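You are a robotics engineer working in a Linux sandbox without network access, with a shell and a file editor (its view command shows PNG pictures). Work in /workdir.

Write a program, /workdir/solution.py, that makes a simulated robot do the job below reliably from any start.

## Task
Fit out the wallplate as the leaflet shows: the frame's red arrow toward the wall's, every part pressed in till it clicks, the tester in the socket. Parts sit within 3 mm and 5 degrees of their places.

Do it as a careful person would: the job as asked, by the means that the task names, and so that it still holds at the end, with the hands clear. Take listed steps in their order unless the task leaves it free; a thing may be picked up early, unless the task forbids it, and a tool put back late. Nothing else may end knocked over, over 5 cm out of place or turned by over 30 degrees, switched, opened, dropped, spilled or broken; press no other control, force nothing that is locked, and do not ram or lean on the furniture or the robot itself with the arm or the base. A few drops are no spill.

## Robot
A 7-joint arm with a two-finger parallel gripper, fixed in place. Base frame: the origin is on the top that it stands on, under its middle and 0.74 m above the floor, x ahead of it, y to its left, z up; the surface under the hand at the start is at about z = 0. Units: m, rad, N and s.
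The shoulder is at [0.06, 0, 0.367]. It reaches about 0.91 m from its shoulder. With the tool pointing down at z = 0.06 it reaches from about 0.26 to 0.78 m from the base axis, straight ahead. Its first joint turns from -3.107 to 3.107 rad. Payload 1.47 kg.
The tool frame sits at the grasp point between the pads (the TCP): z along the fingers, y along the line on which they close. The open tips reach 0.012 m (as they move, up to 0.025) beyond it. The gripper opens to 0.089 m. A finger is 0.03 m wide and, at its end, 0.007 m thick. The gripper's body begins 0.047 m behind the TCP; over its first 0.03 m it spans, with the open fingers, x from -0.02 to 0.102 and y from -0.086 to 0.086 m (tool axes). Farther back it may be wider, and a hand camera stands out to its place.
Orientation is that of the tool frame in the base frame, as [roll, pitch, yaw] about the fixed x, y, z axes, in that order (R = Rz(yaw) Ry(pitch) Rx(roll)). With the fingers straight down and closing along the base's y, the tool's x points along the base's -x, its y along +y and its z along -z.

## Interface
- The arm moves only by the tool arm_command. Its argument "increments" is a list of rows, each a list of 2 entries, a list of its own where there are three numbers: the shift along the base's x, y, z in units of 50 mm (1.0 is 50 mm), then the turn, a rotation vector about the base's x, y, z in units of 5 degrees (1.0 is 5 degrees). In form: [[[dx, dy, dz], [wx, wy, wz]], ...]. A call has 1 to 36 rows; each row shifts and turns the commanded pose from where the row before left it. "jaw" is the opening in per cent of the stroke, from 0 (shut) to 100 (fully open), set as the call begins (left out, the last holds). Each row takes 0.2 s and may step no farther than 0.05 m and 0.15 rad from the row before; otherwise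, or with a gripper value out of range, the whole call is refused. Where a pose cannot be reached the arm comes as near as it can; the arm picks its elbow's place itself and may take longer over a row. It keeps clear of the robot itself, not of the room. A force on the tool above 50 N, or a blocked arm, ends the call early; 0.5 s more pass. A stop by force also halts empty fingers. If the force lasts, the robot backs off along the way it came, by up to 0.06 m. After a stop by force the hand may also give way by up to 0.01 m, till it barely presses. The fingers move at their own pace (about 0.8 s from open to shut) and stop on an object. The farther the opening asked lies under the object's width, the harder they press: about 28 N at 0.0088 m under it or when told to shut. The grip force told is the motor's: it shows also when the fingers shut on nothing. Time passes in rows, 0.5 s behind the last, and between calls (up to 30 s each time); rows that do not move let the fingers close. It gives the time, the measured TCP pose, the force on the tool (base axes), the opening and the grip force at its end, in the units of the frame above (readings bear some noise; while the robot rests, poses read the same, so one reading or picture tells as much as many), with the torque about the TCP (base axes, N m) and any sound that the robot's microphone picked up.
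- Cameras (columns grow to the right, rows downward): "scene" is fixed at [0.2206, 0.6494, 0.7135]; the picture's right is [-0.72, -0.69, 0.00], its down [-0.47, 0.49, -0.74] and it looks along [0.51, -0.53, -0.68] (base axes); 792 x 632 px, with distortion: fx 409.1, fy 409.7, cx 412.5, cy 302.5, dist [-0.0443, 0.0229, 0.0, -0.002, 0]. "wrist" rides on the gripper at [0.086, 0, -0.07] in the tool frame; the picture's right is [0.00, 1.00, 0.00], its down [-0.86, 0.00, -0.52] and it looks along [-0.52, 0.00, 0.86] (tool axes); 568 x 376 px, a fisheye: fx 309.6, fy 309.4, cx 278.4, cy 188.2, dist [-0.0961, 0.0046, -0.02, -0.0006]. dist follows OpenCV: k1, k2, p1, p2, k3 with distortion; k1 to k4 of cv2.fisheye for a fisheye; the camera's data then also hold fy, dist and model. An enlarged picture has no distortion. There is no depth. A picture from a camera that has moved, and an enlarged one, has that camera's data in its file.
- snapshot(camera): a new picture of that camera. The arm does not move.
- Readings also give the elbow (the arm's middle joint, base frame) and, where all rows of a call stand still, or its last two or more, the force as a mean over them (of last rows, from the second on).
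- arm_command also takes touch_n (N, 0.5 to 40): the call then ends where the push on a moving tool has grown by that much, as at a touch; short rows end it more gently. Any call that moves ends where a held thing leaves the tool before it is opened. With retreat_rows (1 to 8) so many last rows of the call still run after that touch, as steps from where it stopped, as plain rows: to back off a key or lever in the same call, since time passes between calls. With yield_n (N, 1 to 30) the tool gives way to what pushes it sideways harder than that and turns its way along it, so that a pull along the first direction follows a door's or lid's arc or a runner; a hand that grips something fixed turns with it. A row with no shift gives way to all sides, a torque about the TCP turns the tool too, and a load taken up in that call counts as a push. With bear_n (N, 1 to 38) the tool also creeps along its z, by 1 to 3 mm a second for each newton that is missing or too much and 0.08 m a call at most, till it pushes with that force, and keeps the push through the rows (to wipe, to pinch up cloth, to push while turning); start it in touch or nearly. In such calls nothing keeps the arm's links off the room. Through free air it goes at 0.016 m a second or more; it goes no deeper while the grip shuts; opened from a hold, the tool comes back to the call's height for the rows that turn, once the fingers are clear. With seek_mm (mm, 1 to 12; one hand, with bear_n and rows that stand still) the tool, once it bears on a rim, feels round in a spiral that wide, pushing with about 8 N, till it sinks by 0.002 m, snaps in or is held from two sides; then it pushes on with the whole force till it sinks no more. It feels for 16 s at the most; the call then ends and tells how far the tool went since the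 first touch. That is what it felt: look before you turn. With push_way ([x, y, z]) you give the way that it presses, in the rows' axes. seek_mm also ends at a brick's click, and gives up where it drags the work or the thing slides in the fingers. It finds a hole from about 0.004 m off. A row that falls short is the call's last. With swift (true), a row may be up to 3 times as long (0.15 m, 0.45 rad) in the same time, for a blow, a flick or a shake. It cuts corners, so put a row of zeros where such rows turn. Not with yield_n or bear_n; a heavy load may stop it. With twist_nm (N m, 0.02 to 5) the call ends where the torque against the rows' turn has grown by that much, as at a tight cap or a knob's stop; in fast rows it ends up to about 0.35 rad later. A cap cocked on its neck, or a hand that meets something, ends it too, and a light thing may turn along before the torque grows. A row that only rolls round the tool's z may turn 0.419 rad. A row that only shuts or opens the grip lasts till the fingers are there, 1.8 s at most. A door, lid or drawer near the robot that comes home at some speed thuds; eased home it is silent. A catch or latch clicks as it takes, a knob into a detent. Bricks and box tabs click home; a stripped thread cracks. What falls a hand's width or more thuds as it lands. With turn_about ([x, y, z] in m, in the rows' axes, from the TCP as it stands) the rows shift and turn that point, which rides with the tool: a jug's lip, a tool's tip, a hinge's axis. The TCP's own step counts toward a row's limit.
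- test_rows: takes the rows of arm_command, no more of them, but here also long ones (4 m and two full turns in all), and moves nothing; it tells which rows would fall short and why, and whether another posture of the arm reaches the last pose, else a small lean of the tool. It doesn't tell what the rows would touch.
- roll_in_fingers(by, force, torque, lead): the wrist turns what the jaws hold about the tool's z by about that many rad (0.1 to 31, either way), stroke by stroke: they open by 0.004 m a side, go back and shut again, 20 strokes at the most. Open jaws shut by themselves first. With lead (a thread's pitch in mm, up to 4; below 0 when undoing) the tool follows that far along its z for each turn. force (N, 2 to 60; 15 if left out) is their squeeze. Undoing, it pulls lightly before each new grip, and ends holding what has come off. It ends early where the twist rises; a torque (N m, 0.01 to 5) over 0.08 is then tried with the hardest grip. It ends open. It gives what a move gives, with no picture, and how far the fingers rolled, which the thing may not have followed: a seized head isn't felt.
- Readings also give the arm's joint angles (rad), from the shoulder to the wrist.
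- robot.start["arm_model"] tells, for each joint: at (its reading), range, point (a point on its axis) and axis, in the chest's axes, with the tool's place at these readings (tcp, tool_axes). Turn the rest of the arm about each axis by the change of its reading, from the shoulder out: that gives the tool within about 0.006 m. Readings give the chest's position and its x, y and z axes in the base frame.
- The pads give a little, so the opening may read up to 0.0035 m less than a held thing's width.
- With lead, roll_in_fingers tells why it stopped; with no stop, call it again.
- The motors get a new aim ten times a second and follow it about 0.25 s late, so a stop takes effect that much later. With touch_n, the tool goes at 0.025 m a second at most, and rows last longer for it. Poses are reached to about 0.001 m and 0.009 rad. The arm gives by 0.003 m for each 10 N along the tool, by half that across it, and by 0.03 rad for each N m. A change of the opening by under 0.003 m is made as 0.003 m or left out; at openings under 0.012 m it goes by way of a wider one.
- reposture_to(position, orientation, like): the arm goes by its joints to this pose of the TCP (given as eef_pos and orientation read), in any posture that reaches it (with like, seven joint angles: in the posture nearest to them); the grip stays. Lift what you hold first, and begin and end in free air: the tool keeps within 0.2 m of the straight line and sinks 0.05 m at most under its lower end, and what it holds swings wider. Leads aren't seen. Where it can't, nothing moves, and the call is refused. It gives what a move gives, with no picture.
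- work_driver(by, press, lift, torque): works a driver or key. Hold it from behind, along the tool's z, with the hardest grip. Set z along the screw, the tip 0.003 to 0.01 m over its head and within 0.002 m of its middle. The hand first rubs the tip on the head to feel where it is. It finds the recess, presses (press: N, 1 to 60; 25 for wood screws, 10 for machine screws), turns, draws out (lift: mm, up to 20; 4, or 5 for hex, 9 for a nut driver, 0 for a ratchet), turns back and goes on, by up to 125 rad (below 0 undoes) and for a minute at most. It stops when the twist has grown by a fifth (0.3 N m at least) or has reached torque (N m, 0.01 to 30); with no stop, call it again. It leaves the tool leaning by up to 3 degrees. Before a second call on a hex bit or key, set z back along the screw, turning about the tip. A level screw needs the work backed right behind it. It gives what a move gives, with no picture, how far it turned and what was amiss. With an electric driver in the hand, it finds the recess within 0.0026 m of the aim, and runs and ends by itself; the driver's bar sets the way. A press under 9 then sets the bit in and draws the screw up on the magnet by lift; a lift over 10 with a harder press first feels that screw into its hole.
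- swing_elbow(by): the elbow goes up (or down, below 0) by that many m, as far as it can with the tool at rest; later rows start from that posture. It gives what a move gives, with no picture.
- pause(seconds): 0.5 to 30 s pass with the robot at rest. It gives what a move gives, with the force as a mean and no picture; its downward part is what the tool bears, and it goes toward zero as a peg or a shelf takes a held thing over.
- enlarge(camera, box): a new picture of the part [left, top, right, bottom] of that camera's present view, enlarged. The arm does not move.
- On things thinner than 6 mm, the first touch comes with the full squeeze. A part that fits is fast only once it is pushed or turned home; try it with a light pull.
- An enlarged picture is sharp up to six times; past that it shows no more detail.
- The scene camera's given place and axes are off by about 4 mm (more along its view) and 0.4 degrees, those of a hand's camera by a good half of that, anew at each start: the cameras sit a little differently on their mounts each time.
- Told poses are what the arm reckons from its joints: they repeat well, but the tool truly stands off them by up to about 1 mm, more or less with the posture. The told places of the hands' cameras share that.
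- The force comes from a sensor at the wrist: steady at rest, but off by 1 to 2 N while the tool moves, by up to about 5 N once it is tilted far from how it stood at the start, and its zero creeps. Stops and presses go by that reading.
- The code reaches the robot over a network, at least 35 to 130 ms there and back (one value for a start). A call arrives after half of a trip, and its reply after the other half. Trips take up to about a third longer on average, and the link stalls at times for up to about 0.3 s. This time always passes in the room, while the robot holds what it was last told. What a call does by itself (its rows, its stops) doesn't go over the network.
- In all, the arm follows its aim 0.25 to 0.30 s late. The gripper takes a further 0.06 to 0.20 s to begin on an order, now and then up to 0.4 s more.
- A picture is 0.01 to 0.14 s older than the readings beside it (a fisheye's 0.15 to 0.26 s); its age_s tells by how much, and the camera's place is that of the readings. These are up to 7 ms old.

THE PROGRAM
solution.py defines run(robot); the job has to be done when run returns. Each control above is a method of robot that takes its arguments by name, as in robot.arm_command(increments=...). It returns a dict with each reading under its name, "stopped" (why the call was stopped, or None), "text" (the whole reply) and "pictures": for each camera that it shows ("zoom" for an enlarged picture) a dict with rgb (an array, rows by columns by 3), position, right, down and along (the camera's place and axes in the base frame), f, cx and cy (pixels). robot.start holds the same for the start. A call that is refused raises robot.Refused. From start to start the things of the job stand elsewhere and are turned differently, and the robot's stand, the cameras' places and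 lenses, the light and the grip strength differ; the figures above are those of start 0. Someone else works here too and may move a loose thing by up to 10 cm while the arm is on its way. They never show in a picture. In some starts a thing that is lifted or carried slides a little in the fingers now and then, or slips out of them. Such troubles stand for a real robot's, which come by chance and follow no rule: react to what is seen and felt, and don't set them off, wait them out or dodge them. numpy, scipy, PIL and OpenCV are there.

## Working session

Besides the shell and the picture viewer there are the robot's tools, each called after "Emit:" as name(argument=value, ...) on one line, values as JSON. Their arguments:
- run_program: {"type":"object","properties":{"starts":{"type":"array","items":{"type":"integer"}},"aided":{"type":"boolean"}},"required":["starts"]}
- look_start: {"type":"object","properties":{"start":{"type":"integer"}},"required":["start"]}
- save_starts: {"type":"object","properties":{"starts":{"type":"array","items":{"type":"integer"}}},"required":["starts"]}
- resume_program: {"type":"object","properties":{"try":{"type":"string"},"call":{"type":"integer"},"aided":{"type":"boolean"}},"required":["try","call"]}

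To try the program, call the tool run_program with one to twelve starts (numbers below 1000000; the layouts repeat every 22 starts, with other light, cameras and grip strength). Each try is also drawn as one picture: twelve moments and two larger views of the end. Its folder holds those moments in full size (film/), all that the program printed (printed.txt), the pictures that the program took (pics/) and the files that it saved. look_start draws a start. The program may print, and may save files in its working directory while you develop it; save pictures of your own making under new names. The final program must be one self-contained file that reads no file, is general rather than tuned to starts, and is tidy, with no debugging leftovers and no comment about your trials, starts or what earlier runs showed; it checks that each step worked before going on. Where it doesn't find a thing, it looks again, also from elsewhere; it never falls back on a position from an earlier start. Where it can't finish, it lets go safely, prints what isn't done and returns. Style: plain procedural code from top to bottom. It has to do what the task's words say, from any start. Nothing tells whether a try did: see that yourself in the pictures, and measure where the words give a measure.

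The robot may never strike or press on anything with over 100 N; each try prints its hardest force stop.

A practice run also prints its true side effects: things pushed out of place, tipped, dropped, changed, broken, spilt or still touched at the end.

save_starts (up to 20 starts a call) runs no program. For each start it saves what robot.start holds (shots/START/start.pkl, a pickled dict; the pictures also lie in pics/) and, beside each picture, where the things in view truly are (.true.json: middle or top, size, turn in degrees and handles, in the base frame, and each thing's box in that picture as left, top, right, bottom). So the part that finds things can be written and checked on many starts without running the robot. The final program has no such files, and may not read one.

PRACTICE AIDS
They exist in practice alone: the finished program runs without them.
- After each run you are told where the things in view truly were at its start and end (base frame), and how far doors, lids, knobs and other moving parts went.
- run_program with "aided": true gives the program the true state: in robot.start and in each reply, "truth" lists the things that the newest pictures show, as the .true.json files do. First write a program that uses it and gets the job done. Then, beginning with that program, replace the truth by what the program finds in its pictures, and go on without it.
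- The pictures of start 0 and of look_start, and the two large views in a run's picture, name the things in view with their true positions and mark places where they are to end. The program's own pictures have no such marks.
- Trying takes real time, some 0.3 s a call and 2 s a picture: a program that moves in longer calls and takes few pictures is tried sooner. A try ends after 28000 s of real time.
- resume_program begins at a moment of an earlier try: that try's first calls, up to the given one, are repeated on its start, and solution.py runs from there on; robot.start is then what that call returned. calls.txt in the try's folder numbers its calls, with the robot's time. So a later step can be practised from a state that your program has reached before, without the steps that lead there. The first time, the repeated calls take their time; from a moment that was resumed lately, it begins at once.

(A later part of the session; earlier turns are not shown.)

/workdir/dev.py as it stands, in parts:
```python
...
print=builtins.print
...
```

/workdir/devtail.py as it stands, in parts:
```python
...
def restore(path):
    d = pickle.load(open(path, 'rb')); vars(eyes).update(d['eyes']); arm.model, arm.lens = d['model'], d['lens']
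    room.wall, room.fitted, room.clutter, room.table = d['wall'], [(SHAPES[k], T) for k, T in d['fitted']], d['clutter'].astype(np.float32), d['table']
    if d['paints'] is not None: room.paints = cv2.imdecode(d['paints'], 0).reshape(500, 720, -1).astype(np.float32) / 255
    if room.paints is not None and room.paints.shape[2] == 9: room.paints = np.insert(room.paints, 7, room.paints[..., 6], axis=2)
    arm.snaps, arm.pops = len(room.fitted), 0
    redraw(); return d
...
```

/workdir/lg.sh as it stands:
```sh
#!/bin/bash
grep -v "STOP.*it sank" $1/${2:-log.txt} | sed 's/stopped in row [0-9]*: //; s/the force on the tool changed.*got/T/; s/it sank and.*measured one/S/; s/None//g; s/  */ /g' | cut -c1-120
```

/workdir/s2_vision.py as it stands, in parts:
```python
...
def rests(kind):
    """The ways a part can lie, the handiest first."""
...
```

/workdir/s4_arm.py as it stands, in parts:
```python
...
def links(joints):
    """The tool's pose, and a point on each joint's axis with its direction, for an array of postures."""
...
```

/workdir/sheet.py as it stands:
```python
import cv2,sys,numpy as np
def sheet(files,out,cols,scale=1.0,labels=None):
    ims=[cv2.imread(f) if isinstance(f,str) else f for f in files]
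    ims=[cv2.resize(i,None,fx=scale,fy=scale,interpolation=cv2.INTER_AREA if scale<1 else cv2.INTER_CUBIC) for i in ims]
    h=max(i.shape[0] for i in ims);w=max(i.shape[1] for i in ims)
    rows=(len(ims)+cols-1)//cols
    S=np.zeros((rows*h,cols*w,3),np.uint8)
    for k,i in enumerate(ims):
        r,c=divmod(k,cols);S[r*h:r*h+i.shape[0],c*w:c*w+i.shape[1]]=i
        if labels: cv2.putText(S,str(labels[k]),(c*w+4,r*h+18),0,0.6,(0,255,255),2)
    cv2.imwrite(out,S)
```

Emit:
run_program(starts=[116,122,121,118,112,105,100,70,101,124,125,126])

```text
start 116: the program ran to its end; ended at 2153 s after 1506 calls; force stops 0; side effects: none; picture: runs/042_start116/film.png
truly, at the start (base frame, m): grey support frame middle [0.684, 0.371, 0.006], turned 144.0 degrees; white switch module middle [0.648, 0.056, 0.011], turned -6.0 degrees; white switch module middle [0.231, -0.011, 0.011], turned 122.0 degrees; blue dimmer module middle [0.383, 0.232, 0.012], turned -75.0 degrees; yellow bell push module middle [0.824, 0.273, 0.011], turned -71.0 degrees; black aerial module middle [0.477, 0.361, 0.012], turned -85.0 degrees; red socket module middle [0.583, 0.312, 0.011], turned 178.0 degrees; white cover plate middle [0.453, -0.037, 0.006], turned -117.0 degrees; white dimmer knob middle [0.323, -0.08, 0.008], turned -53.0 degrees; orange socket tester middle [0.316, 0.065, 0.011], turned 176.0 degrees; leaflet middle [0.734, -0.061, 0.133], turned -136.0 degrees; pressure gauge middle [0.237, -0.152, 0.023], turned -135.0 degrees; blue adaptor middle [0.29, -0.219, 0.021], turned -135.0 degrees; long brown pipe middle [0.237, -0.272, 0.043], turned -135.0 degrees; white test cap middle [0.163, -0.099, 0.013], turned -135.0 degrees
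truly, at the end (base frame, m): white switch module middle [0.565, 0.149, 0.048], turned 45.0 degrees; white switch module middle [0.513, 0.131, 0.048], turned 45.0 degrees; blue dimmer module middle [0.53, 0.114, 0.054], turned 45.0 degrees; yellow bell push module middle [0.548, 0.166, 0.049], turned 45.0 degrees; black aerial module middle [0.531, 0.184, 0.053], turned 45.0 degrees; red socket module middle [0.495, 0.148, 0.048], turned -135.0 degrees; white cover plate middle [0.53, 0.149, 0.058], turned -135.0 degrees; white dimmer knob middle [0.53, 0.114, 0.073], turned 8.0 degrees; orange socket tester middle [0.495, 0.148, 0.069], turned -135.0 degrees; leaflet middle [0.734, -0.061, 0.133], turned -136.0 degrees; pressure gauge middle [0.237, -0.152, 0.023], turned -135.0 degrees
Trouble with the frame part: the fingers were stopped on their way to the frame part. @ 96
Trouble with the red part: the red part slipped out of the fingers. @ 446
Trouble with the red part: the red part was not found. @ 635
Trouble with the red part: the red part was not found. @ 945
Trouble with the white part: the white part slipped out of the fingers. @ 1160
The wallplate is fitted out. @ 1505
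END call 1506 t 2153 cpu 246 @ 1506

start 122: the program ran to its end; ended at 1334 s after 887 calls; force stops 0; side effects: none; picture: runs/042_start122/film.png
truly, at the start (base frame, m): grey support frame middle [0.573, -0.289, 0.006], turned -151.0 degrees; white switch module middle [0.469, -0.107, 0.011], turned -14.0 degrees; white switch module middle [0.283, -0.081, 0.011], turned -111.0 degrees; blue dimmer module middle [0.389, -0.162, 0.012], turned -38.0 degrees; yellow bell push module middle [0.686, -0.444, 0.011], turned 116.0 degrees; black aerial module middle [0.558, -0.038, 0.012], turned 77.0 degrees; red socket module middle [0.372, -0.398, 0.011], turned 147.0 degrees; white cover plate middle [0.17, -0.338, 0.006], turned 173.0 degrees; white dimmer knob middle [0.326, -0.14, 0.008], turned 144.0 degrees; orange socket tester middle [0.037, -0.184, 0.011], turned 1.0 degrees; leaflet middle [0.418, -0.55, 0.133], turned -178.0 degrees; blue adaptor middle [-0.05, -0.36, 0.021], turned -180.0 degrees; pressure gauge middle [-0.04, -0.275, 0.023], turned -180.0 degrees; long brown pipe middle [-0.125, -0.36, 0.043], turned -180.0 degrees
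truly, at the end (base frame, m): grey support frame middle [0.38, -0.27, 0.049], turned 180.0 degrees; white switch module middle [0.355, -0.27, 0.048], turned 0.0 degrees; white switch module middle [0.405, -0.294, 0.048], turned 180.0 degrees; blue dimmer module middle [0.355, -0.294, 0.054], turned 0.0 degrees; yellow bell push module middle [0.405, -0.27, 0.049], turned 179.0 degrees; black aerial module middle [0.405, -0.246, 0.053], turned 0.0 degrees; red socket module middle [0.355, -0.246, 0.048], turned -180.0 degrees; white cover plate middle [0.38, -0.27, 0.058], turned 180.0 degrees; white dimmer knob middle [0.355, -0.294, 0.073], turned 145.0 degrees; orange socket tester middle [0.355, -0.246, 0.069], turned -180.0 degrees; leaflet middle [0.418, -0.55, 0.133], turned -178.0 degrees; pressure gauge middle [-0.04, -0.275, 0.023], turned -180.0 degrees
Trouble with the blue part: the blue part is not where it was left. @ 566
The wallplate is fitted out. @ 886
END call 887 t 1334 cpu 158 @ 887

start 121: the program ran to its end; ended at 1396 s after 906 calls; force stops 0; side effects: none; picture: runs/042_start121/film.png
truly, at the start (base frame, m): grey support frame middle [0.553, 0.316, 0.006], turned 39.0 degrees; white switch module middle [0.717, 0.284, 0.011], turned 156.0 degrees; white switch module middle [0.267, 0.155, 0.011], turned -30.0 degrees; blue dimmer module middle [0.335, 0.05, 0.012], turned -93.0 degrees; yellow bell push module middle [0.686, 0.186, 0.011], turned -29.0 degrees; black aerial module middle [0.592, 0.048, 0.012], turned 33.0 degrees; red socket module middle [0.754, 0.217, 0.011], turned -178.0 degrees; white cover plate middle [0.41, -0.137, 0.006], turned -34.0 degrees; white dimmer knob middle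 [0.372, -0.02, 0.008], turned 42.0 degrees; orange socket tester middle [0.47, 0.103, 0.015], turned -144.0 degrees; leaflet middle [0.707, -0.104, 0.133], turned -135.0 degrees
truly, at the end (base frame, m): white switch module middle [0.477, 0.096, 0.048], turned -135.0 degrees; white switch module middle [0.53, 0.114, 0.048], turned 45.0 degrees; blue dimmer module middle [0.494, 0.078, 0.054], turned 45.0 degrees; yellow bell push module middle [0.513, 0.131, 0.049], turned 45.0 degrees; black aerial module middle [0.495, 0.148, 0.053], turned 45.0 degrees; red socket module middle [0.46, 0.113, 0.048], turned -135.0 degrees; white cover plate middle [0.495, 0.113, 0.058], turned 45.0 degrees; white dimmer knob middle [0.494, 0.078, 0.073], turned 48.0 degrees; orange socket tester middle [0.46, 0.113, 0.069], turned -135.0 degrees; leaflet middle [0.707, -0.104, 0.133], turned -135.0 degrees; pressure gauge middle [0.202, -0.187, 0.023], turned -135.0 degrees
The wallplate is fitted out. @ 905
END call 906 t 1396 cpu 110 @ 906

start 118: the program ran to its end; ended at 3059 s after 2077 calls; force stops 0; side effects: none; picture: runs/042_start118/film.png
truly, at the start (base frame, m): grey support frame middle [0.774, 0.251, 0.006], turned -49.0 degrees; white switch module middle [0.742, 0.373, 0.011], turned 167.0 degrees; white switch module middle [0.508, 0.037, 0.011], turned -29.0 degrees; blue dimmer module middle [0.45, 0.317, 0.012], turned -53.0 degrees; yellow bell push module middle [0.644, 0.289, 0.011], turned -52.0 degrees; black aerial module middle [0.641, 0.386, 0.012], turned -60.0 degrees; red socket module middle [0.406, 0.376, 0.011], turned 108.0 degrees; white cover plate middle [0.402, -0.079, 0.006], turned 146.0 degrees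; white dimmer knob middle [0.387, 0.094, 0.008], turned -75.0 degrees; orange socket tester middle [0.38, 0.213, 0.011], turned -59.0 degrees; blue adaptor middle [0.325, -0.184, 0.021], turned -135.0 degrees; pressure gauge middle [0.272, -0.117, 0.023], turned -135.0 degrees; long brown pipe middle [0.272, -0.237, 0.043], turned -135.0 degrees; leaflet middle [0.791, -0.002, 0.133], turned -136.0 degrees; short brown pipe middle [0.219, -0.184, 0.026], turned -135.0 degrees; white test cap middle [0.198, -0.064, 0.013], turned -135.0 degrees
truly, at the end (base frame, m): white switch module middle [0.601, 0.184, 0.048], turned 44.0 degrees; white switch module middle [0.548, 0.166, 0.048], turned -135.0 degrees; blue dimmer module middle [0.565, 0.149, 0.054], turned 46.0 degrees; yellow bell push module middle [0.583, 0.202, 0.049], turned 46.0 degrees; black aerial module middle [0.566, 0.219, 0.053], turned 45.0 degrees; red socket module middle [0.531, 0.184, 0.048], turned -135.0 degrees; white cover plate middle [0.566, 0.184, 0.058], turned -135.0 degrees; white dimmer knob middle [0.565, 0.149, 0.073], turned -128.0 degrees; orange socket tester middle [0.531, 0.184, 0.069], turned -135.0 degrees; leaflet middle [0.791, -0.002, 0.133], turned -136.0 degrees; pressure gauge middle [0.272, -0.117, 0.023], turned -135.0 degrees
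Trouble with the white part: the white part slipped out of the fingers. @ 574
Trouble with the white part: the white part could not be turned to fit. @ 818
Trouble with the white part: the white part could not be turned to fit. @ 1037
Trouble with the white part: the white part could not be turned to fit. @ 1269
Trouble with the white part: the white part could not be turned to fit. @ 1511
Trouble with the white part: the white part could not be turned to fit. @ 1778
The wallplate is fitted out. @ 2076
END call 2077 t 3059 cpu 367 @ 2077

start 112: the program ran to its end; ended at 1315 s after 920 calls; force stops 0; side effects: none; picture: runs/042_start112/film.png
truly, at the start (base frame, m): grey support frame middle [0.62, 0.236, 0.006], turned -12.0 degrees; white switch module middle [0.288, 0.211, 0.011], turned 81.0 degrees; white switch module middle [0.248, 0.255, 0.011], turned 49.0 degrees; blue dimmer module middle [0.368, -0.045, 0.012], turned 27.0 degrees; yellow bell push module middle [0.518, 0.387, 0.011], turned 101.0 degrees; black aerial module middle [0.529, 0.035, 0.012], turned -105.0 degrees; red socket module middle [0.333, 0.348, 0.011], turned -138.0 degrees; white cover plate middle [0.303, -0.149, 0.006], turned 48.0 degrees; white dimmer knob middle [0.206, 0.109, 0.008], turned 27.0 degrees; orange socket tester middle [0.258, -0.016, 0.011], turned -173.0 degrees; leaflet middle [0.644, -0.079, 0.133], turned -132.0 degrees; blue adaptor middle [0.184, -0.254, 0.021], turned -135.0 degrees; pressure gauge middle [0.131, -0.187, 0.023], turned -135.0 degrees; long brown pipe middle [0.131, -0.308, 0.043], turned -135.0 degrees
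truly, at the end (base frame, m): white switch module middle [0.407, 0.096, 0.048], turned 45.0 degrees; white switch module middle [0.459, 0.114, 0.048], turned -135.0 degrees; blue dimmer module middle [0.424, 0.078, 0.054], turned 45.0 degrees; yellow bell push module middle [0.442, 0.131, 0.049], turned -135.0 degrees; black aerial module middle [0.425, 0.148, 0.053], turned -135.0 degrees; red socket module middle [0.389, 0.113, 0.048], turned -135.0 degrees; white cover plate middle [0.424, 0.113, 0.058], turned -135.0 degrees; white dimmer knob middle [0.424, 0.078, 0.073], turned 30.0 degrees; orange socket tester middle [0.389, 0.113, 0.069], turned -135.0 degrees; leaflet middle [0.644, -0.079, 0.133], turned -132.0 degrees; pressure gauge middle [0.131, -0.187, 0.023], turned -135.0 degrees
Trouble with the yellow part: the yellow part slipped out of the fingers. @ 304
The wallplate is fitted out. @ 919
END call 920 t 1315 cpu 110 @ 920

start 105: the program ran to its end; ended at 3731 s after 2598 calls; force stops 0; side effects: none; picture: runs/042_start105/film.png
truly, at the start (base frame, m): grey support frame middle [0.703, 0.21, 0.006], turned -71.0 degrees; white switch module middle [0.722, 0.365, 0.011], turned 120.0 degrees; white switch module middle [0.408, 0.095, 0.011], turned 15.0 degrees; blue dimmer module middle [0.227, 0.082, 0.012], turned -177.0 degrees; yellow bell push module middle [0.808, 0.271, 0.011], turned 109.0 degrees; black aerial module middle [0.609, 0.281, 0.012], turned -114.0 degrees; red socket module middle [0.41, 0.375, 0.011], turned 15.0 degrees; white cover plate middle [0.471, -0.154, 0.006], turned -110.0 degrees; white dimmer knob middle [0.392, 0.19, 0.008], turned 64.0 degrees; orange socket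 tester middle [0.604, 0.055, 0.011], turned 63.0 degrees
truly, at the end (base frame, m): grey support frame middle [0.53, 0.149, 0.049], turned -135.0 degrees; white switch module middle [0.565, 0.149, 0.048], turned 45.0 degrees; white switch module middle [0.513, 0.131, 0.048], turned 44.0 degrees; blue dimmer module middle [0.53, 0.114, 0.054], turned 45.0 degrees; yellow bell push module middle [0.548, 0.166, 0.049], turned 45.0 degrees; black aerial module middle [0.531, 0.184, 0.053], turned -135.0 degrees; red socket module middle [0.495, 0.148, 0.048], turned -135.0 degrees; white cover plate middle [0.53, 0.149, 0.058], turned -135.0 degrees; white dimmer knob middle [0.53, 0.114, 0.073], turned 14.0 degrees; orange socket tester middle [0.495, 0.148, 0.069], turned -135.0 degrees; leaflet middle [0.789, 0.011, 0.133], turned -136.0 degrees
Trouble with the yellow part: the yellow part slipped out of the fingers. @ 226
Trouble with the white part: the white part slipped out of the fingers. @ 553
Trouble with the white part: the fingers did not close on the white part as they should. @ 597
Trouble with the white part: the white part was not found. @ 895
Trouble with the white part: the white part was not found. @ 1228
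Trouble with the white part: the white part is no longer where it was. @ 1325
Trouble with the white part: the white part was not found. @ 1681
Trouble with the white part: the white part was not found. @ 2075
Trouble with the tester part: the tester part would not go into its seat. @ 2473
The wallplate is fitted out. @ 2597
END call 2598 t 3731 cpu 503 @ 2598

start 100: the program ran to its end; ended at 1540 s after 1013 calls; force stops 0; side effects: none; picture: runs/042_start100/film.png
truly, at the start (base frame, m): grey support frame middle [0.573, -0.289, 0.006], turned -151.0 degrees; white switch module middle [0.469, -0.107, 0.011], turned -14.0 degrees; white switch module middle [0.283, -0.081, 0.011], turned -111.0 degrees; blue dimmer module middle [0.389, -0.162, 0.012], turned -38.0 degrees; yellow bell push module middle [0.686, -0.444, 0.011], turned 116.0 degrees; black aerial module middle [0.558, -0.038, 0.012], turned 77.0 degrees; red socket module middle [0.372, -0.398, 0.011], turned 147.0 degrees; white cover plate middle [0.17, -0.338, 0.006], turned 173.0 degrees; white dimmer knob middle [0.326, -0.14, 0.008], turned 144.0 degrees; orange socket tester middle [0.037, -0.184, 0.011], turned 1.0 degrees; leaflet middle [0.418, -0.55, 0.133], turned -178.0 degrees
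truly, at the end (base frame, m): grey support frame middle [0.38, -0.27, 0.049], turned 180.0 degrees; white switch module middle [0.405, -0.294, 0.048], turned 0.0 degrees; white switch module middle [0.355, -0.27, 0.048], turned 0.0 degrees; blue dimmer module middle [0.562, -0.061, 0.012], turned -23.0 degrees; yellow bell push module middle [0.405, -0.27, 0.049], turned -180.0 degrees; black aerial module middle [0.405, -0.246, 0.053], turned 0.0 degrees; red socket module middle [0.355, -0.246, 0.048], turned -180.0 degrees; white cover plate middle [0.17, -0.338, 0.006], turned 173.0 degrees; white dimmer knob middle [0.326, -0.14, 0.008], turned 144.0 degrees; orange socket tester middle [0.037, -0.184, 0.011], turned 1.0 degrees; pressure gauge middle [-0.04, -0.275, 0.023], turned -180.0 degrees; blue adaptor middle [-0.05, -0.36, 0.021], turned -180.0 degrees
Trouble with the black part: the black part slipped out of the fingers. @ 168
Trouble with the yellow part: the yellow part slipped out of the fingers. @ 366
Trouble with the red part: the red part slipped out of the fingers. @ 533
Trouble with the white part: the fingers did not close on the white part as they should. @ 715
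Trouble with the blue part: the blue part slipped out of the fingers. @ 918
Trouble with the blue part: the arm fell short of its aim. @ 932
Trouble with the blue part: the arm fell short of its aim. @ 942
Trouble with the blue part: the arm fell short of its aim. @ 952
Trouble with the blue part: the arm fell short of its aim. @ 962
Trouble with the blue part: the arm fell short of its aim. @ 972
Trouble with the blue part: the arm fell short of its aim. @ 982
Trouble with the blue part: the arm fell short of its aim. @ 992
Trouble with the blue part: the arm fell short of its aim. @ 1002
Trouble with the blue part: the arm fell short of its aim. @ 1012
Stopped: the blue part did not click home. Not fitted: blue, cover, tester, knob @ 1012
END call 1013 t 1540 cpu 175 @ 1013

start 70: the program ran to its end; ended at 1568 s after 1054 calls; force stops 0; side effects: none; picture: runs/042_start70/film.png
truly, at the start (base frame, m): grey support frame middle [0.69, 0.291, 0.006], turned -127.0 degrees; white switch module middle [0.645, 0.087, 0.011], turned 177.0 degrees; white switch module middle [0.389, -0.072, 0.011], turned 85.0 degrees; blue dimmer module middle [0.456, -0.032, 0.012], turned -84.0 degrees; yellow bell push module middle [0.818, 0.312, 0.011], turned 54.0 degrees; black aerial module middle [0.584, 0.444, 0.012], turned 114.0 degrees; red socket module middle [0.493, 0.362, 0.011], turned -27.0 degrees; white cover plate middle [0.387, 0.314, 0.006], turned -37.0 degrees; white dimmer knob middle [0.416, 0.025, 0.008], turned 22.0 degrees; orange socket tester middle [0.32, 0.137, 0.011], turned 22.0 degrees; leaflet middle [0.751, -0.048, 0.133], turned -135.0 degrees
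truly, at the end (base frame, m): white switch module middle [0.513, 0.131, 0.048], turned 45.0 degrees; white switch module middle [0.565, 0.149, 0.048], turned 45.0 degrees; blue dimmer module middle [0.53, 0.114, 0.054], turned 45.0 degrees; yellow bell push module middle [0.548, 0.166, 0.049], turned 45.0 degrees; black aerial module middle [0.531, 0.184, 0.053], turned -135.0 degrees; red socket module middle [0.495, 0.148, 0.048], turned -135.0 degrees; white cover plate middle [0.53, 0.149, 0.058], turned -135.0 degrees; white dimmer knob middle [0.53, 0.114, 0.073], turned 107.0 degrees; orange socket tester middle [0.495, 0.148, 0.069], turned -135.0 degrees; leaflet middle [0.751, -0.048, 0.133], turned -135.0 degrees; pressure gauge middle [0.237, -0.152, 0.023], turned -135.0 degrees
Trouble with the black part: the black part slipped out of the fingers. @ 223
Trouble with the yellow part: the yellow part slipped out of the fingers. @ 401
The wallplate is fitted out. @ 1053
END call 1054 t 1568 cpu 108 @ 1054

start 101: the program ran to its end; ended at 1311 s after 943 calls; force stops 0; side effects: none; picture: runs/042_start101/film.png
truly, at the start (base frame, m): grey support frame middle [0.667, 0.198, 0.006], turned -43.0 degrees; white switch module middle [0.69, 0.332, 0.011], turned -125.0 degrees; white switch module middle [0.399, -0.051, 0.011], turned 75.0 degrees; blue dimmer module middle [0.432, 0.315, 0.012], turned 136.0 degrees; yellow bell push module middle [0.47, 0.263, 0.011], turned 45.0 degrees; black aerial module middle [0.562, 0.454, 0.012], turned -40.0 degrees; red socket module middle [0.603, 0.278, 0.011], turned -155.0 degrees; white cover plate middle [0.328, -0.154, 0.006], turned -42.0 degrees; white dimmer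 knob middle [0.345, -0.018, 0.008], turned -4.0 degrees; orange socket tester middle [0.317, 0.058, 0.011], turned 23.0 degrees
truly, at the end (base frame, m): white switch module middle [0.53, 0.114, 0.048], turned 45.0 degrees; white switch module middle [0.477, 0.096, 0.048], turned 45.0 degrees; blue dimmer module middle [0.494, 0.078, 0.054], turned 45.0 degrees; yellow bell push module middle [0.513, 0.131, 0.049], turned 45.0 degrees; black aerial module middle [0.495, 0.148, 0.053], turned 45.0 degrees; red socket module middle [0.46, 0.113, 0.048], turned -135.0 degrees; white cover plate middle [0.495, 0.113, 0.058], turned -135.0 degrees; white dimmer knob middle [0.494, 0.078, 0.073], turned 3.0 degrees; orange socket tester middle [0.46, 0.113, 0.069], turned -135.0 degrees; leaflet middle [0.633, -0.15, 0.133], turned -138.0 degrees; pressure gauge middle [0.202, -0.187, 0.023], turned -135.0 degrees
Trouble with the red part: the red part is no longer where it was. @ 343
Trouble with the red part: the red part slipped out of the fingers. @ 481
The wallplate is fitted out. @ 942
END call 943 t 1311 cpu 111 @ 943

start 124: the program ran to its end; ended at 1558 s after 1091 calls; force stops 0; side effects: none; picture: runs/042_start124/film.png
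truly, at the start (base frame, m): grey support frame middle [0.732, 0.196, 0.006], turned -23.0 degrees; white switch module middle [0.735, 0.389, 0.011], turned 33.0 degrees; white switch module middle [0.271, 0.061, 0.011], turned 162.0 degrees; blue dimmer module middle [0.365, 0.268, 0.012], turned -99.0 degrees; yellow bell push module middle [0.634, 0.419, 0.011], turned 158.0 degrees; black aerial module middle [0.622, 0.27, 0.012], turned 105.0 degrees; red socket module middle [0.442, 0.284, 0.011], turned 143.0 degrees; white cover plate middle [0.412, -0.084, 0.006], turned -123.0 degrees; white dimmer knob middle [0.35, 0.086, 0.008], turned 34.0 degrees; orange socket tester middle [0.19, -0.008, 0.011], turned -5.0 degrees; blue adaptor middle [0.29, -0.219, 0.021], turned -135.0 degrees; pressure gauge middle [0.237, -0.152, 0.023], turned -135.0 degrees; leaflet middle [0.745, -0.057, 0.133], turned -135.0 degrees; long brown pipe middle [0.237, -0.272, 0.043], turned -135.0 degrees; short brown pipe middle [0.184, -0.219, 0.026], turned -135.0 degrees; white test cap middle [0.163, -0.099, 0.013], turned -135.0 degrees
truly, at the end (base frame, m): grey support frame middle [0.53, 0.149, 0.049], turned -135.0 degrees; white switch module middle [0.513, 0.131, 0.048], turned 45.0 degrees; white switch module middle [0.565, 0.149, 0.048], turned 46.0 degrees; blue dimmer module middle [0.53, 0.114, 0.054], turned 45.0 degrees; yellow bell push module middle [0.548, 0.166, 0.049], turned 46.0 degrees; black aerial module middle [0.531, 0.184, 0.053], turned 45.0 degrees; red socket module middle [0.495, 0.148, 0.048], turned -135.0 degrees; white cover plate middle [0.53, 0.149, 0.058], turned -135.0 degrees; white dimmer knob middle [0.53, 0.114, 0.073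], turned 32.0 degrees; orange socket tester middle [0.495, 0.148, 0.069], turned -135.0 degrees; leaflet middle [0.745, -0.057, 0.133], turned -135.0 degrees; pressure gauge middle [0.237, -0.152, 0.023], turned -135.0 degrees
truly, parts that move: lift cradle slides from 0 (shut) to 900 (open) mm: -0 at the start, -0 to -0 on the way, -0 at the end
Trouble with the knob part: the fingers did not close on the knob part as they should. @ 766
The wallplate is fitted out. @ 1090
END call 1091 t 1558 cpu 131 @ 1091

start 125: the program ran to its end; ended at 1269 s after 888 calls; force stops 0; side effects: none; picture: runs/042_start125/film.png
truly, at the start (base frame, m): grey support frame middle [0.819, 0.329, 0.006], turned 99.0 degrees; white switch module middle [0.569, 0.484, 0.011], turned -50.0 degrees; white switch module middle [0.382, 0.272, 0.011], turned 111.0 degrees; blue dimmer module middle [0.258, 0.099, 0.012], turned 38.0 degrees; yellow bell push module middle [0.488, 0.44, 0.011], turned -54.0 degrees; black aerial module middle [0.438, 0.346, 0.012], turned -165.0 degrees; red socket module middle [0.696, 0.446, 0.011], turned 52.0 degrees; white cover plate middle [0.505, -0.025, 0.006], turned -130.0 degrees; white dimmer knob middle [0.448, 0.241, 0.008], turned 90.0 degrees; orange socket tester middle [0.435, 0.09, 0.011], turned 170.0 degrees; pressure gauge middle [0.308, -0.081, 0.023], turned -135.0 degrees; white test cap middle [0.233, -0.028, 0.013], turned -135.0 degrees; blue adaptor middle [0.361, -0.148, 0.021], turned -135.0 degrees; orange strainer washer middle [0.205, -0.099, 0.008], turned -135.0 degrees; short brown pipe middle [0.255, -0.148, 0.026], turned -135.0 degrees; long brown pipe middle [0.308, -0.201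, 0.043], turned -135.0 degrees
truly, at the end (base frame, m): grey support frame middle [0.601, 0.219, 0.049], turned -135.0 degrees; white switch module middle [0.636, 0.22, 0.048], turned 45.0 degrees; white switch module middle [0.583, 0.202, 0.048], turned 45.0 degrees; blue dimmer module middle [0.601, 0.185, 0.054], turned 45.0 degrees; yellow bell push module middle [0.619, 0.237, 0.049], turned 45.0 degrees; black aerial module middle [0.601, 0.254, 0.053], turned 45.0 degrees; red socket module middle [0.566, 0.219, 0.048], turned -135.0 degrees; white cover plate middle [0.601, 0.219, 0.058], turned -136.0 degrees; white dimmer knob middle [0.601, 0.185, 0.073], turned 92.0 degrees; orange socket tester middle [0.566, 0.219, 0.069], turned -135.0 degrees; leaflet middle [0.777, -0.024, 0.133], turned -136.0 degrees; pressure gauge middle [0.308, -0.081, 0.023], turned -135.0 degrees; blue adaptor middle [0.361, -0.148, 0.021], turned -135.0 degrees
Trouble with the blue part: the blue part slipped out of the fingers. @ 523
Trouble with the blue part: the blue part slipped out of the fingers. @ 579
The wallplate is fitted out. @ 887
END call 888 t 1269 cpu 113 @ 888

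start 126: the program ran to its end; ended at 1666 s after 1129 calls; force stops 0; side effects: none; picture: runs/042_start126/film.png
truly, at the start (base frame, m): grey support frame middle [0.686, 0.26, 0.006], turned 119.0 degrees; white switch module middle [0.582, 0.402, 0.011], turned 87.0 degrees; white switch module middle [0.563, -0.003, 0.011], turned 31.0 degrees; blue dimmer module middle [0.375, 0.206, 0.012], turned 163.0 degrees; yellow bell push module middle [0.635, 0.07, 0.011], turned 76.0 degrees; black aerial module middle [0.484, 0.362, 0.012], turned 45.0 degrees; red socket module middle [0.774, 0.333, 0.011], turned 42.0 degrees; white cover plate middle [0.385, -0.117, 0.006], turned 40.0 degrees; white dimmer knob middle [0.294, 0.098, 0.008], turned 32.0 degrees; orange socket tester middle [0.332, 0.27, 0.011], turned 155.0 degrees; leaflet middle [0.739, -0.047, 0.133], turned -135.0 degrees; pressure gauge middle [0.237, -0.152, 0.023], turned -135.0 degrees; blue adaptor middle [0.29, -0.219, 0.021], turned -135.0 degrees; white test cap middle [0.163, -0.099, 0.013], turned -135.0 degrees
truly, at the end (base frame, m): white switch module middle [0.565, 0.149, 0.048], turned 45.0 degrees; white switch module middle [0.513, 0.131, 0.048], turned 44.0 degrees; blue dimmer module middle [0.53, 0.114, 0.054], turned 46.0 degrees; yellow bell push module middle [0.548, 0.166, 0.049], turned -135.0 degrees; black aerial module middle [0.531, 0.184, 0.053], turned 45.0 degrees; red socket module middle [0.495, 0.148, 0.048], turned -134.0 degrees; white cover plate middle [0.53, 0.149, 0.058], turned 45.0 degrees; white dimmer knob middle [0.53, 0.114, 0.073], turned 23.0 degrees; orange socket tester middle [0.495, 0.148, 0.069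], turned -134.0 degrees; leaflet middle [0.739, -0.047, 0.133], turned -135.0 degrees; pressure gauge middle [0.237, -0.152, 0.023], turned -135.0 degrees
Trouble with the black part: the fingers did not close on the black part as they should. @ 123
Trouble with the black part: the black part was not found. @ 318
Trouble with the yellow part: the yellow part slipped out of the fingers. @ 460
Trouble with the red part: the red part slipped out of the fingers. @ 721
The wallplate is fitted out. @ 1128
END call 1129 t 1666 cpu 155 @ 1129
```

```bash
cd /workdir
grep -A7 "fell from" runs/042_start100/log.txt | tail -9 | cut -c1-200; grep -B3 "fell from" runs/042_start100/log.txt | tail -4 | cut -c1-200;  echo; ./lg.sh runs/042_start118 | grep -A22 "fell from" | cut -c1-100
```

```text
--
  fell from [543. -92.  52.]
Trouble with the blue part: the blue part slipped out of the fingers.
    REFUSED 925 reposture_to it found no way ther [-0.73 -0.19 -0.4   2.2   0.13  1.39  0.33] [-1.49 -0.64  0.    2.19 -0.    1.59 -0.  ]
  strayed [ 0.6 -0.1 -0.4 -0.  -0.2  0.   0.3]
    REFUSED 927 reposture_to it found no way ther [-0.92 -0.7  -0.36  2.18 -0.22  1.63  0.28] [-1.49 -0.67  0.    2.56 -0.    1.26 -0.  ]
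    SHORT 928 arm_command  row 8 (row 8: the arm would meet the robot's body; short by 0.004 m and 0.0 rad) [-0.92 -0.7  -0.36  2.18 -0.22  1.63  0.28]
  strayed [ 0.6 -0.1 -0.4 -0.3 -0.2  0.3  0.3]
    REFUSED 929 reposture_to it found no way ther [-0.92 -0.72 -0.35  2.26 -0.24  1.56  0.29] [-1.49 -0.67  0.    2.56 -0.    1.26 -0.  ]
  last 0.92 [ 0.5  0.4 -0. ]
  picked 46.7 of 46.9 [-0.2  0.5  0.5] bias [-1.4  0.   1.5] [-0.  -0.3 -0. ] 0.84
    STOP 918 reposture_to the held thing left the tool; the commanded pose is now the measured one
  fell from [543. -92.  52.]

 fell from [ 532. -181. 55.]
Trouble with the white part: the white part slipped out of the fingers.
 survey 8
 identify white white 0.0 [ 527.6 -152.5 23.2] [-98. 33. 112.] 1
 identify white white 0.0 [ 527.1 -153.8 23.2] [-98. 33. 112.] 1
 strange [0.394]
 identify white white 0.13 [692. 72.8 71.1] [ -3. -55. -140.] 4
 identify white white 0.0 [ 521.8 -146.1 23.2] [-57. 68. 65.] 1
 identify white white 0.0 [ 521.3 -147.4 23.2] [-57. 68. 65.] 1
 identify white white 0.72 [ 561.1 -104. 9.4] [ 57. 171. 0.] 1
 cost 2.7
 move False 2.7 lean 15 15 gap 56.9 [ 533. -177. 9.]
 last 0.92 [-0.1 -0.5 -0. ]
 picked 46.7 of 46.9 [0.3 0.1 0.7] bias [-1.5 -0. 2.6] [ 0.1 -0.8 0.1] 0.96
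 hold 0.97 [-0.1 0.2 -0.1] [ 0.1 -0.1 0.3]
 set [ 0.3 -0.2 0.4]
 identify white white 0.84 [ 532.3 -178.1 9.4] [ -56. -171. 0.] 1
 cost 1.1
 move False 1.1 lean 0 0 gap 62.9 [ 532. -178. 9.]
 last 0.98 [-0. 0.2 -0. ]
 picked 46.7 of 46.9 [-0. -0.1 -0.3] bias [-1.2 0.2 1.8] [ 0. -0.9 0. ] 0.91
 hold 0.92 [-0.1 -0.3 0.1] [-0. -0.5 0.1]
 set [-0.2 -0.2 -0.1]
```

```bash
cd /workdir && ./lg.sh runs/042_start118 | grep -A400 "fell from" | grep "  move\| move\|Trouble" | cut -c1-70 | sed -n '1,10p;36,48p'; grep -n -A22 "^def rests" s[12]_*.py; python3 - <<'EOF'
from dev import *
for k in ('white','black','blue'):
    for r in rests(k): print(k,r[2].round(2))
EOF
```

```text
Trouble with the white part: the white part slipped out of the fingers
 move False 2.7 lean 15 15 gap 56.9 [ 533. -177. 9.]
 move False 1.1 lean 0 0 gap 62.9 [ 532. -178. 9.]
 move False 1.1 lean 0 0 gap 62.9 [ 533. -177. 9.]
 move False 1.1 lean 0 0 gap 62.9 [ 533. -177. 9.]
 move False 1.1 lean 0 0 gap 62.9 [ 533. -177. 9.]
 move False 1.1 lean 0 0 gap 62.9 [ 533. -177. 9.]
 move False 1.1 lean 0 0 gap 62.9 [ 533. -177. 9.]
Trouble with the white part: the white part could not be turned to fit
 move False 0.5 lean 0 0 gap 62.9 [ 532. -180. 9.]
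 move False 1.5 lean 15 15 gap 39.6 [ 482. -240. 9.]
 move False 6.4 lean 55 40 gap 62.9 [ 533. -182. 19.]
 move False 0.2 lean 15 15 gap 62.9 [ 529. -175. 12.]
 move False 0.1 lean 0 0 gap 62.9 [ 524. -180. 12.]
 move False 4.6 lean 45 41 gap 62.9 [ 530. -182. 22.]
Trouble with the white part: the white part could not be turned to fit
 move True 0.5 lean 0 0 gap 58 [548. 167. 55.]
 move False 2.8 lean 45 41 gap 62.9 [440. 325. 22.]
 move True 0.4 lean 0 0 gap 58 [565. 149. 55.]
 move True 2.0 lean 0 0 gap 22.2 [566. 184. 64.]
 move False 0.6 lean 15 15 gap 54 [432. 329. 11.]
 move True 3.8 lean 45 45 gap 54 [531. 184. 55.]
 move True 0.9 lean 15 15 gap 36 [565. 149. 65.]
s2_vision.py:223:def rests(kind):
s2_vision.py-224-    """The ways a part can lie, the handiest first."""
s2_vision.py-225-    if kind in MODULES:
s2_vision.py-226-        tilts = [turn(), turn(x=85.5), turn(y=82.4), turn(y=151) if kind in ("black", "blue") else turn(x=180)]
s2_vision.py-227-    else:
s2_vision.py-228-        tilts = {"knob": [turn(), turn(x=91), turn(x=180)],
s2_vision.py-229-                 "tester": [turn(x=90), turn(y=90), turn(x=180)]}.get(kind, [turn()])
s2_vision.py-230-    return [grounded(SHAPES[kind], T) for T in tilts]
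s2_vision.py-231-
s2_vision.py-232-
s2_vision.py-233-def guesses_at(kind, place, ways):
s2_vision.py-234-    """A part's poses at a place, in the given ways of lying and all round."""
s2_vision.py-235-    def headings(rest):
s2_vision.py-236-        if abs(rest[2, 2]) < 0.99:
s2_vision.py-237-            return range(0, 360, 15)
s2_vision.py-238-        return [0] if kind == "knob" else range(0, 180, 10)
s2_vision.py-239-    return [shift(*place) @ turn(z=angle) @ rest for rest in ways for angle in headings(rest)]
s2_vision.py-240-
s2_vision.py-241-
s2_vision.py-242-def attitudes(kind):
s2_vision.py-243-    """Turns of a part all round. The large parts are only tilted, and half turns about a part's z are left out."""
s2_vision.py-244-    flat = kind in LARGE
s2_vision.py-245-    return [turn(z=angle) @ turn(x=tilt) @ turn(z=twist)
white [ 0.  0.  1. 22.]
white [ 0.    1.    0.08 11.85]
white [-0.99  0.    0.13 23.24]
white [ 0.   0.  -1.   9.4]
black [ 0.  0.  1. 22.]
black [ 0.    1.    0.08 11.85]
black [-0.99  0.    0.13 23.24]
black [-0.48  0.   -0.87 17.62]
blue [ 0.  0.  1. 22.]
blue [ 0.    1.    0.08 11.85]
blue [-0.99  0.    0.13 23.24]
blue [-0.48  0.   -0.87 17.63]
```

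```bash
cd /workdir && f() { ./lg.sh runs/042_start$1 | sed -n "/$2/,\$p" | grep -v "REFUSED\|strange\|identify.* 0\.[01]\|push\|margin\|survey\|hold\|picked" | head -$3 | cut -c1-90; echo; }; f 116 "fell from" 14; f 126 "did not close" 12; ./lg.sh runs/042_start105 | sed -n '/STEP 5/,/STEP 6/p' | grep -v "REFUSED\|strange\|identify.* 0\.[012]\|push\|margin\|survey\|hold\|picked\| cost" | cut -c1-80 | sed -n '5,40p'; ./lg.sh runs/042_start122 | grep -B7 -A3 "not where" | cut -c1-80; python3 - <<'EOF'
from dev import *
restore('runs/042_start100/state6.pkl')
t,p,a=links(np.array([[-0.92,-0.72,-0.35,2.26,-0.24,1.56,0.29],[-1.49,-0.67,0,2.56,0,1.26,0]]));print(p[:,2:5].round().tolist())
EOF
```

```text
 fell from [541. 335. 47.]
Trouble with the red part: the red part slipped out of the fingers.
 identify red blue 0.58 [382.4 232.3 11.9] [ 72. -55. -59.] 1
 identify red blue 0.4 [388.1 233. 1.6] [131. -98. -12.] 4
Trouble with the red part: the red part was not found.
 identify red black 0.54 [229.2 -17.4 8.5] [ -87. -157. 0.] 1
 identify red white 0.54 [237.3 -7.8 11.9] [49. 88. 95.] 2
 identify red blue 0.61 [382.6 232.1 11.9] [ 72. -55. -59.] 1
 identify red blue 0.55 [382.6 232.2 11.9] [ 72. -55. -59.] 2
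 identify red white 0.26 [230.8 -12. -0.5] [ 84. 152. 17.] 4
 identify red blue 0.33 [391.8 232. 2. ] [134. -97. 11.] 4
Trouble with the red part: the red part was not found.
 identify red red 0.94 [539.5 388. 8.5] [ 35. 177. 0.] 1
 cost 3.7

Trouble with the black part: the fingers did not close on the black part as they should.
 identify black black 0.32 [629.7 73.4 4.9] [-98. -85. -62.] 4
 identify black black 0.28 [580.8 405.8 5.4] [-86. -88. -67.] 4
Trouble with the black part: the black part was not found.
 identify black black 0.38 [634.4 71. 1.1] [133. 104. 13.] 4
 identify black black 0.86 [549.2 345.1 11.8] [82. 29. 31.] 1
 cost 3.6
 move False 3.6 lean 30 56 gap 56.9 [455. 335. 22.]
 last 0.87 [-0.3 -0.6 -0. ]
 set [0.1 0.2 0.3]
 identify black black 0.86 [453.5 335.9 22. ] [ 0. -0. 29.] 1
 cost 0.5

 set [0.6 0.3 0.5]
 identify white white 0.92 [470.5 341. 11.8] [77. 44. 48.] 1
 move False 3.1 lean 30 56 gap 62.9 [462. 345. 22.]
 last 0.95 [-0.1 -0.4 -0. ]
 fell from [462. 346. 43.]
Trouble with the white part: the white part slipped out of the fingers.
 STOP 554 arm_command the held thing left the tool; the commanded pose is now th
 identify white white 0.88 [474.5 342.5 22. ] [ 0. -0. 7.] 1
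 move True 0.7 lean 0 0 gap 58 [512. 131. 55.]
 last 0.99 [ 0. -0.2 -0. ]
Trouble with the white part: the fingers did not close on the white part as they
 identify white white 0.43 [ 535.7 -133.6 22. ] [ 0. 0. 70.] 1
 identify white white 0.59 [ 436.2 -106. 22. ] [ 0. 0. 70.] 1
 identify white white 0.38 [ 526.2 -146.8 4.4] [-6. -5. 70.] 4
 identify white white 0.4 [437.8 -98.9 4.3] [-1. 1. 71.] 4
Trouble with the white part: the white part was not found.
 identify white white 0.3 [630.4 -25.7 22. ] [-0. -0. 45.] 2
 identify white white 0.3 [630.9 -25.3 22. ] [-0. -0. 45.] 3
 identify white white 0.35 [827.8 167.1 22. ] [ 0. 0. 44.] 1
 identify white white 0.3 [817.6 157.6 22. ] [-0. -0. 45.] 2
 identify white white 0.36 [721.9 63.2 22. ] [-0. -0. 45.] 1
 identify white white 0.32 [722.6 64.4 22. ] [-0. -0. 44.] 2
 identify white white 0.4 [ 503.4 -208.8 5.1] [ -7. -10. 70.] 4
 identify white white 0.31 [860.6 180.3 20.7] [-17. -15. 39.] 4
 identify white white 0.33 [624. -27.6 44.9] [-35. -18. 42.] 4
Trouble with the white part: the white part was not found.
 identify white white 0.63 [ 527.4 -131.4 22. ] [ 0. 0. 70.] 1
 move False 3.2 lean 0 0 gap 51.4 [422. 282. 22.]
 last 0.03 [ 1.5 -1.1 -0. ]
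 identify white white 0.31 [ 531.6 -145.7 22. ] [ 0. 0. 70.] 1
Trouble with the white part: the white part is no longer where it was.
 identify white white 0.37 [ 526.3 -158.2 22. ] [ 0. 0. 69.] 1
 identify white white 0.58 [ 527.5 -130.5 22. ] [-0. 0. 70.] 1
 identify white white 0.33 [903.9 191.4 22. ] [ -0. 0. 154.] 1
 identify white white 0.43 [ 524.8 -150.1 4.5] [ 2. -7. -110.] 4
 identify white white 0.3 [ 530. -136.8 4.7] [-4. 5. 69.] 4
 move False 0.6 lean 15 15 gap [ 452. -101. 12.]
 down [ 0.6 0.2 -3. ]
 dragged [ 0.8 0.6 -23.4]
 identify blue black 0.0 [433.4 -83.2 23.2] [ 28. 79. -32.] 1
 identify blue blue 0.0 [417.1 -92.8 23.2] [ 56. 68. -64.] 1
 identify blue white 0.0 [ 433.9 -141.8 23.2] [-107. 21. 122.] 1
 identify blue yellow 0.0 [ 401. -193.6 23.2] [-97. 34. 110.] 1
Trouble with the blue part: the blue part is not where it was left.
 REFUSED 570 reposture_to it found no way ther [-0.95 -0.44 -0.03 2.62 -0.01 0.9
 survey 8
 identify blue yellow 0.0 [ 399.3 -191.9 23.2] [-107. 21. 122.] 1
[[[-57.0, 154.0, 587.0], [-49.0, 113.0, 620.0], [63.0, -211.0, 695.0]], [[45.0, 181.0, 597.0], [49.0, 140.0, 629.0], [77.0, -208.0, 595.0]]]
```

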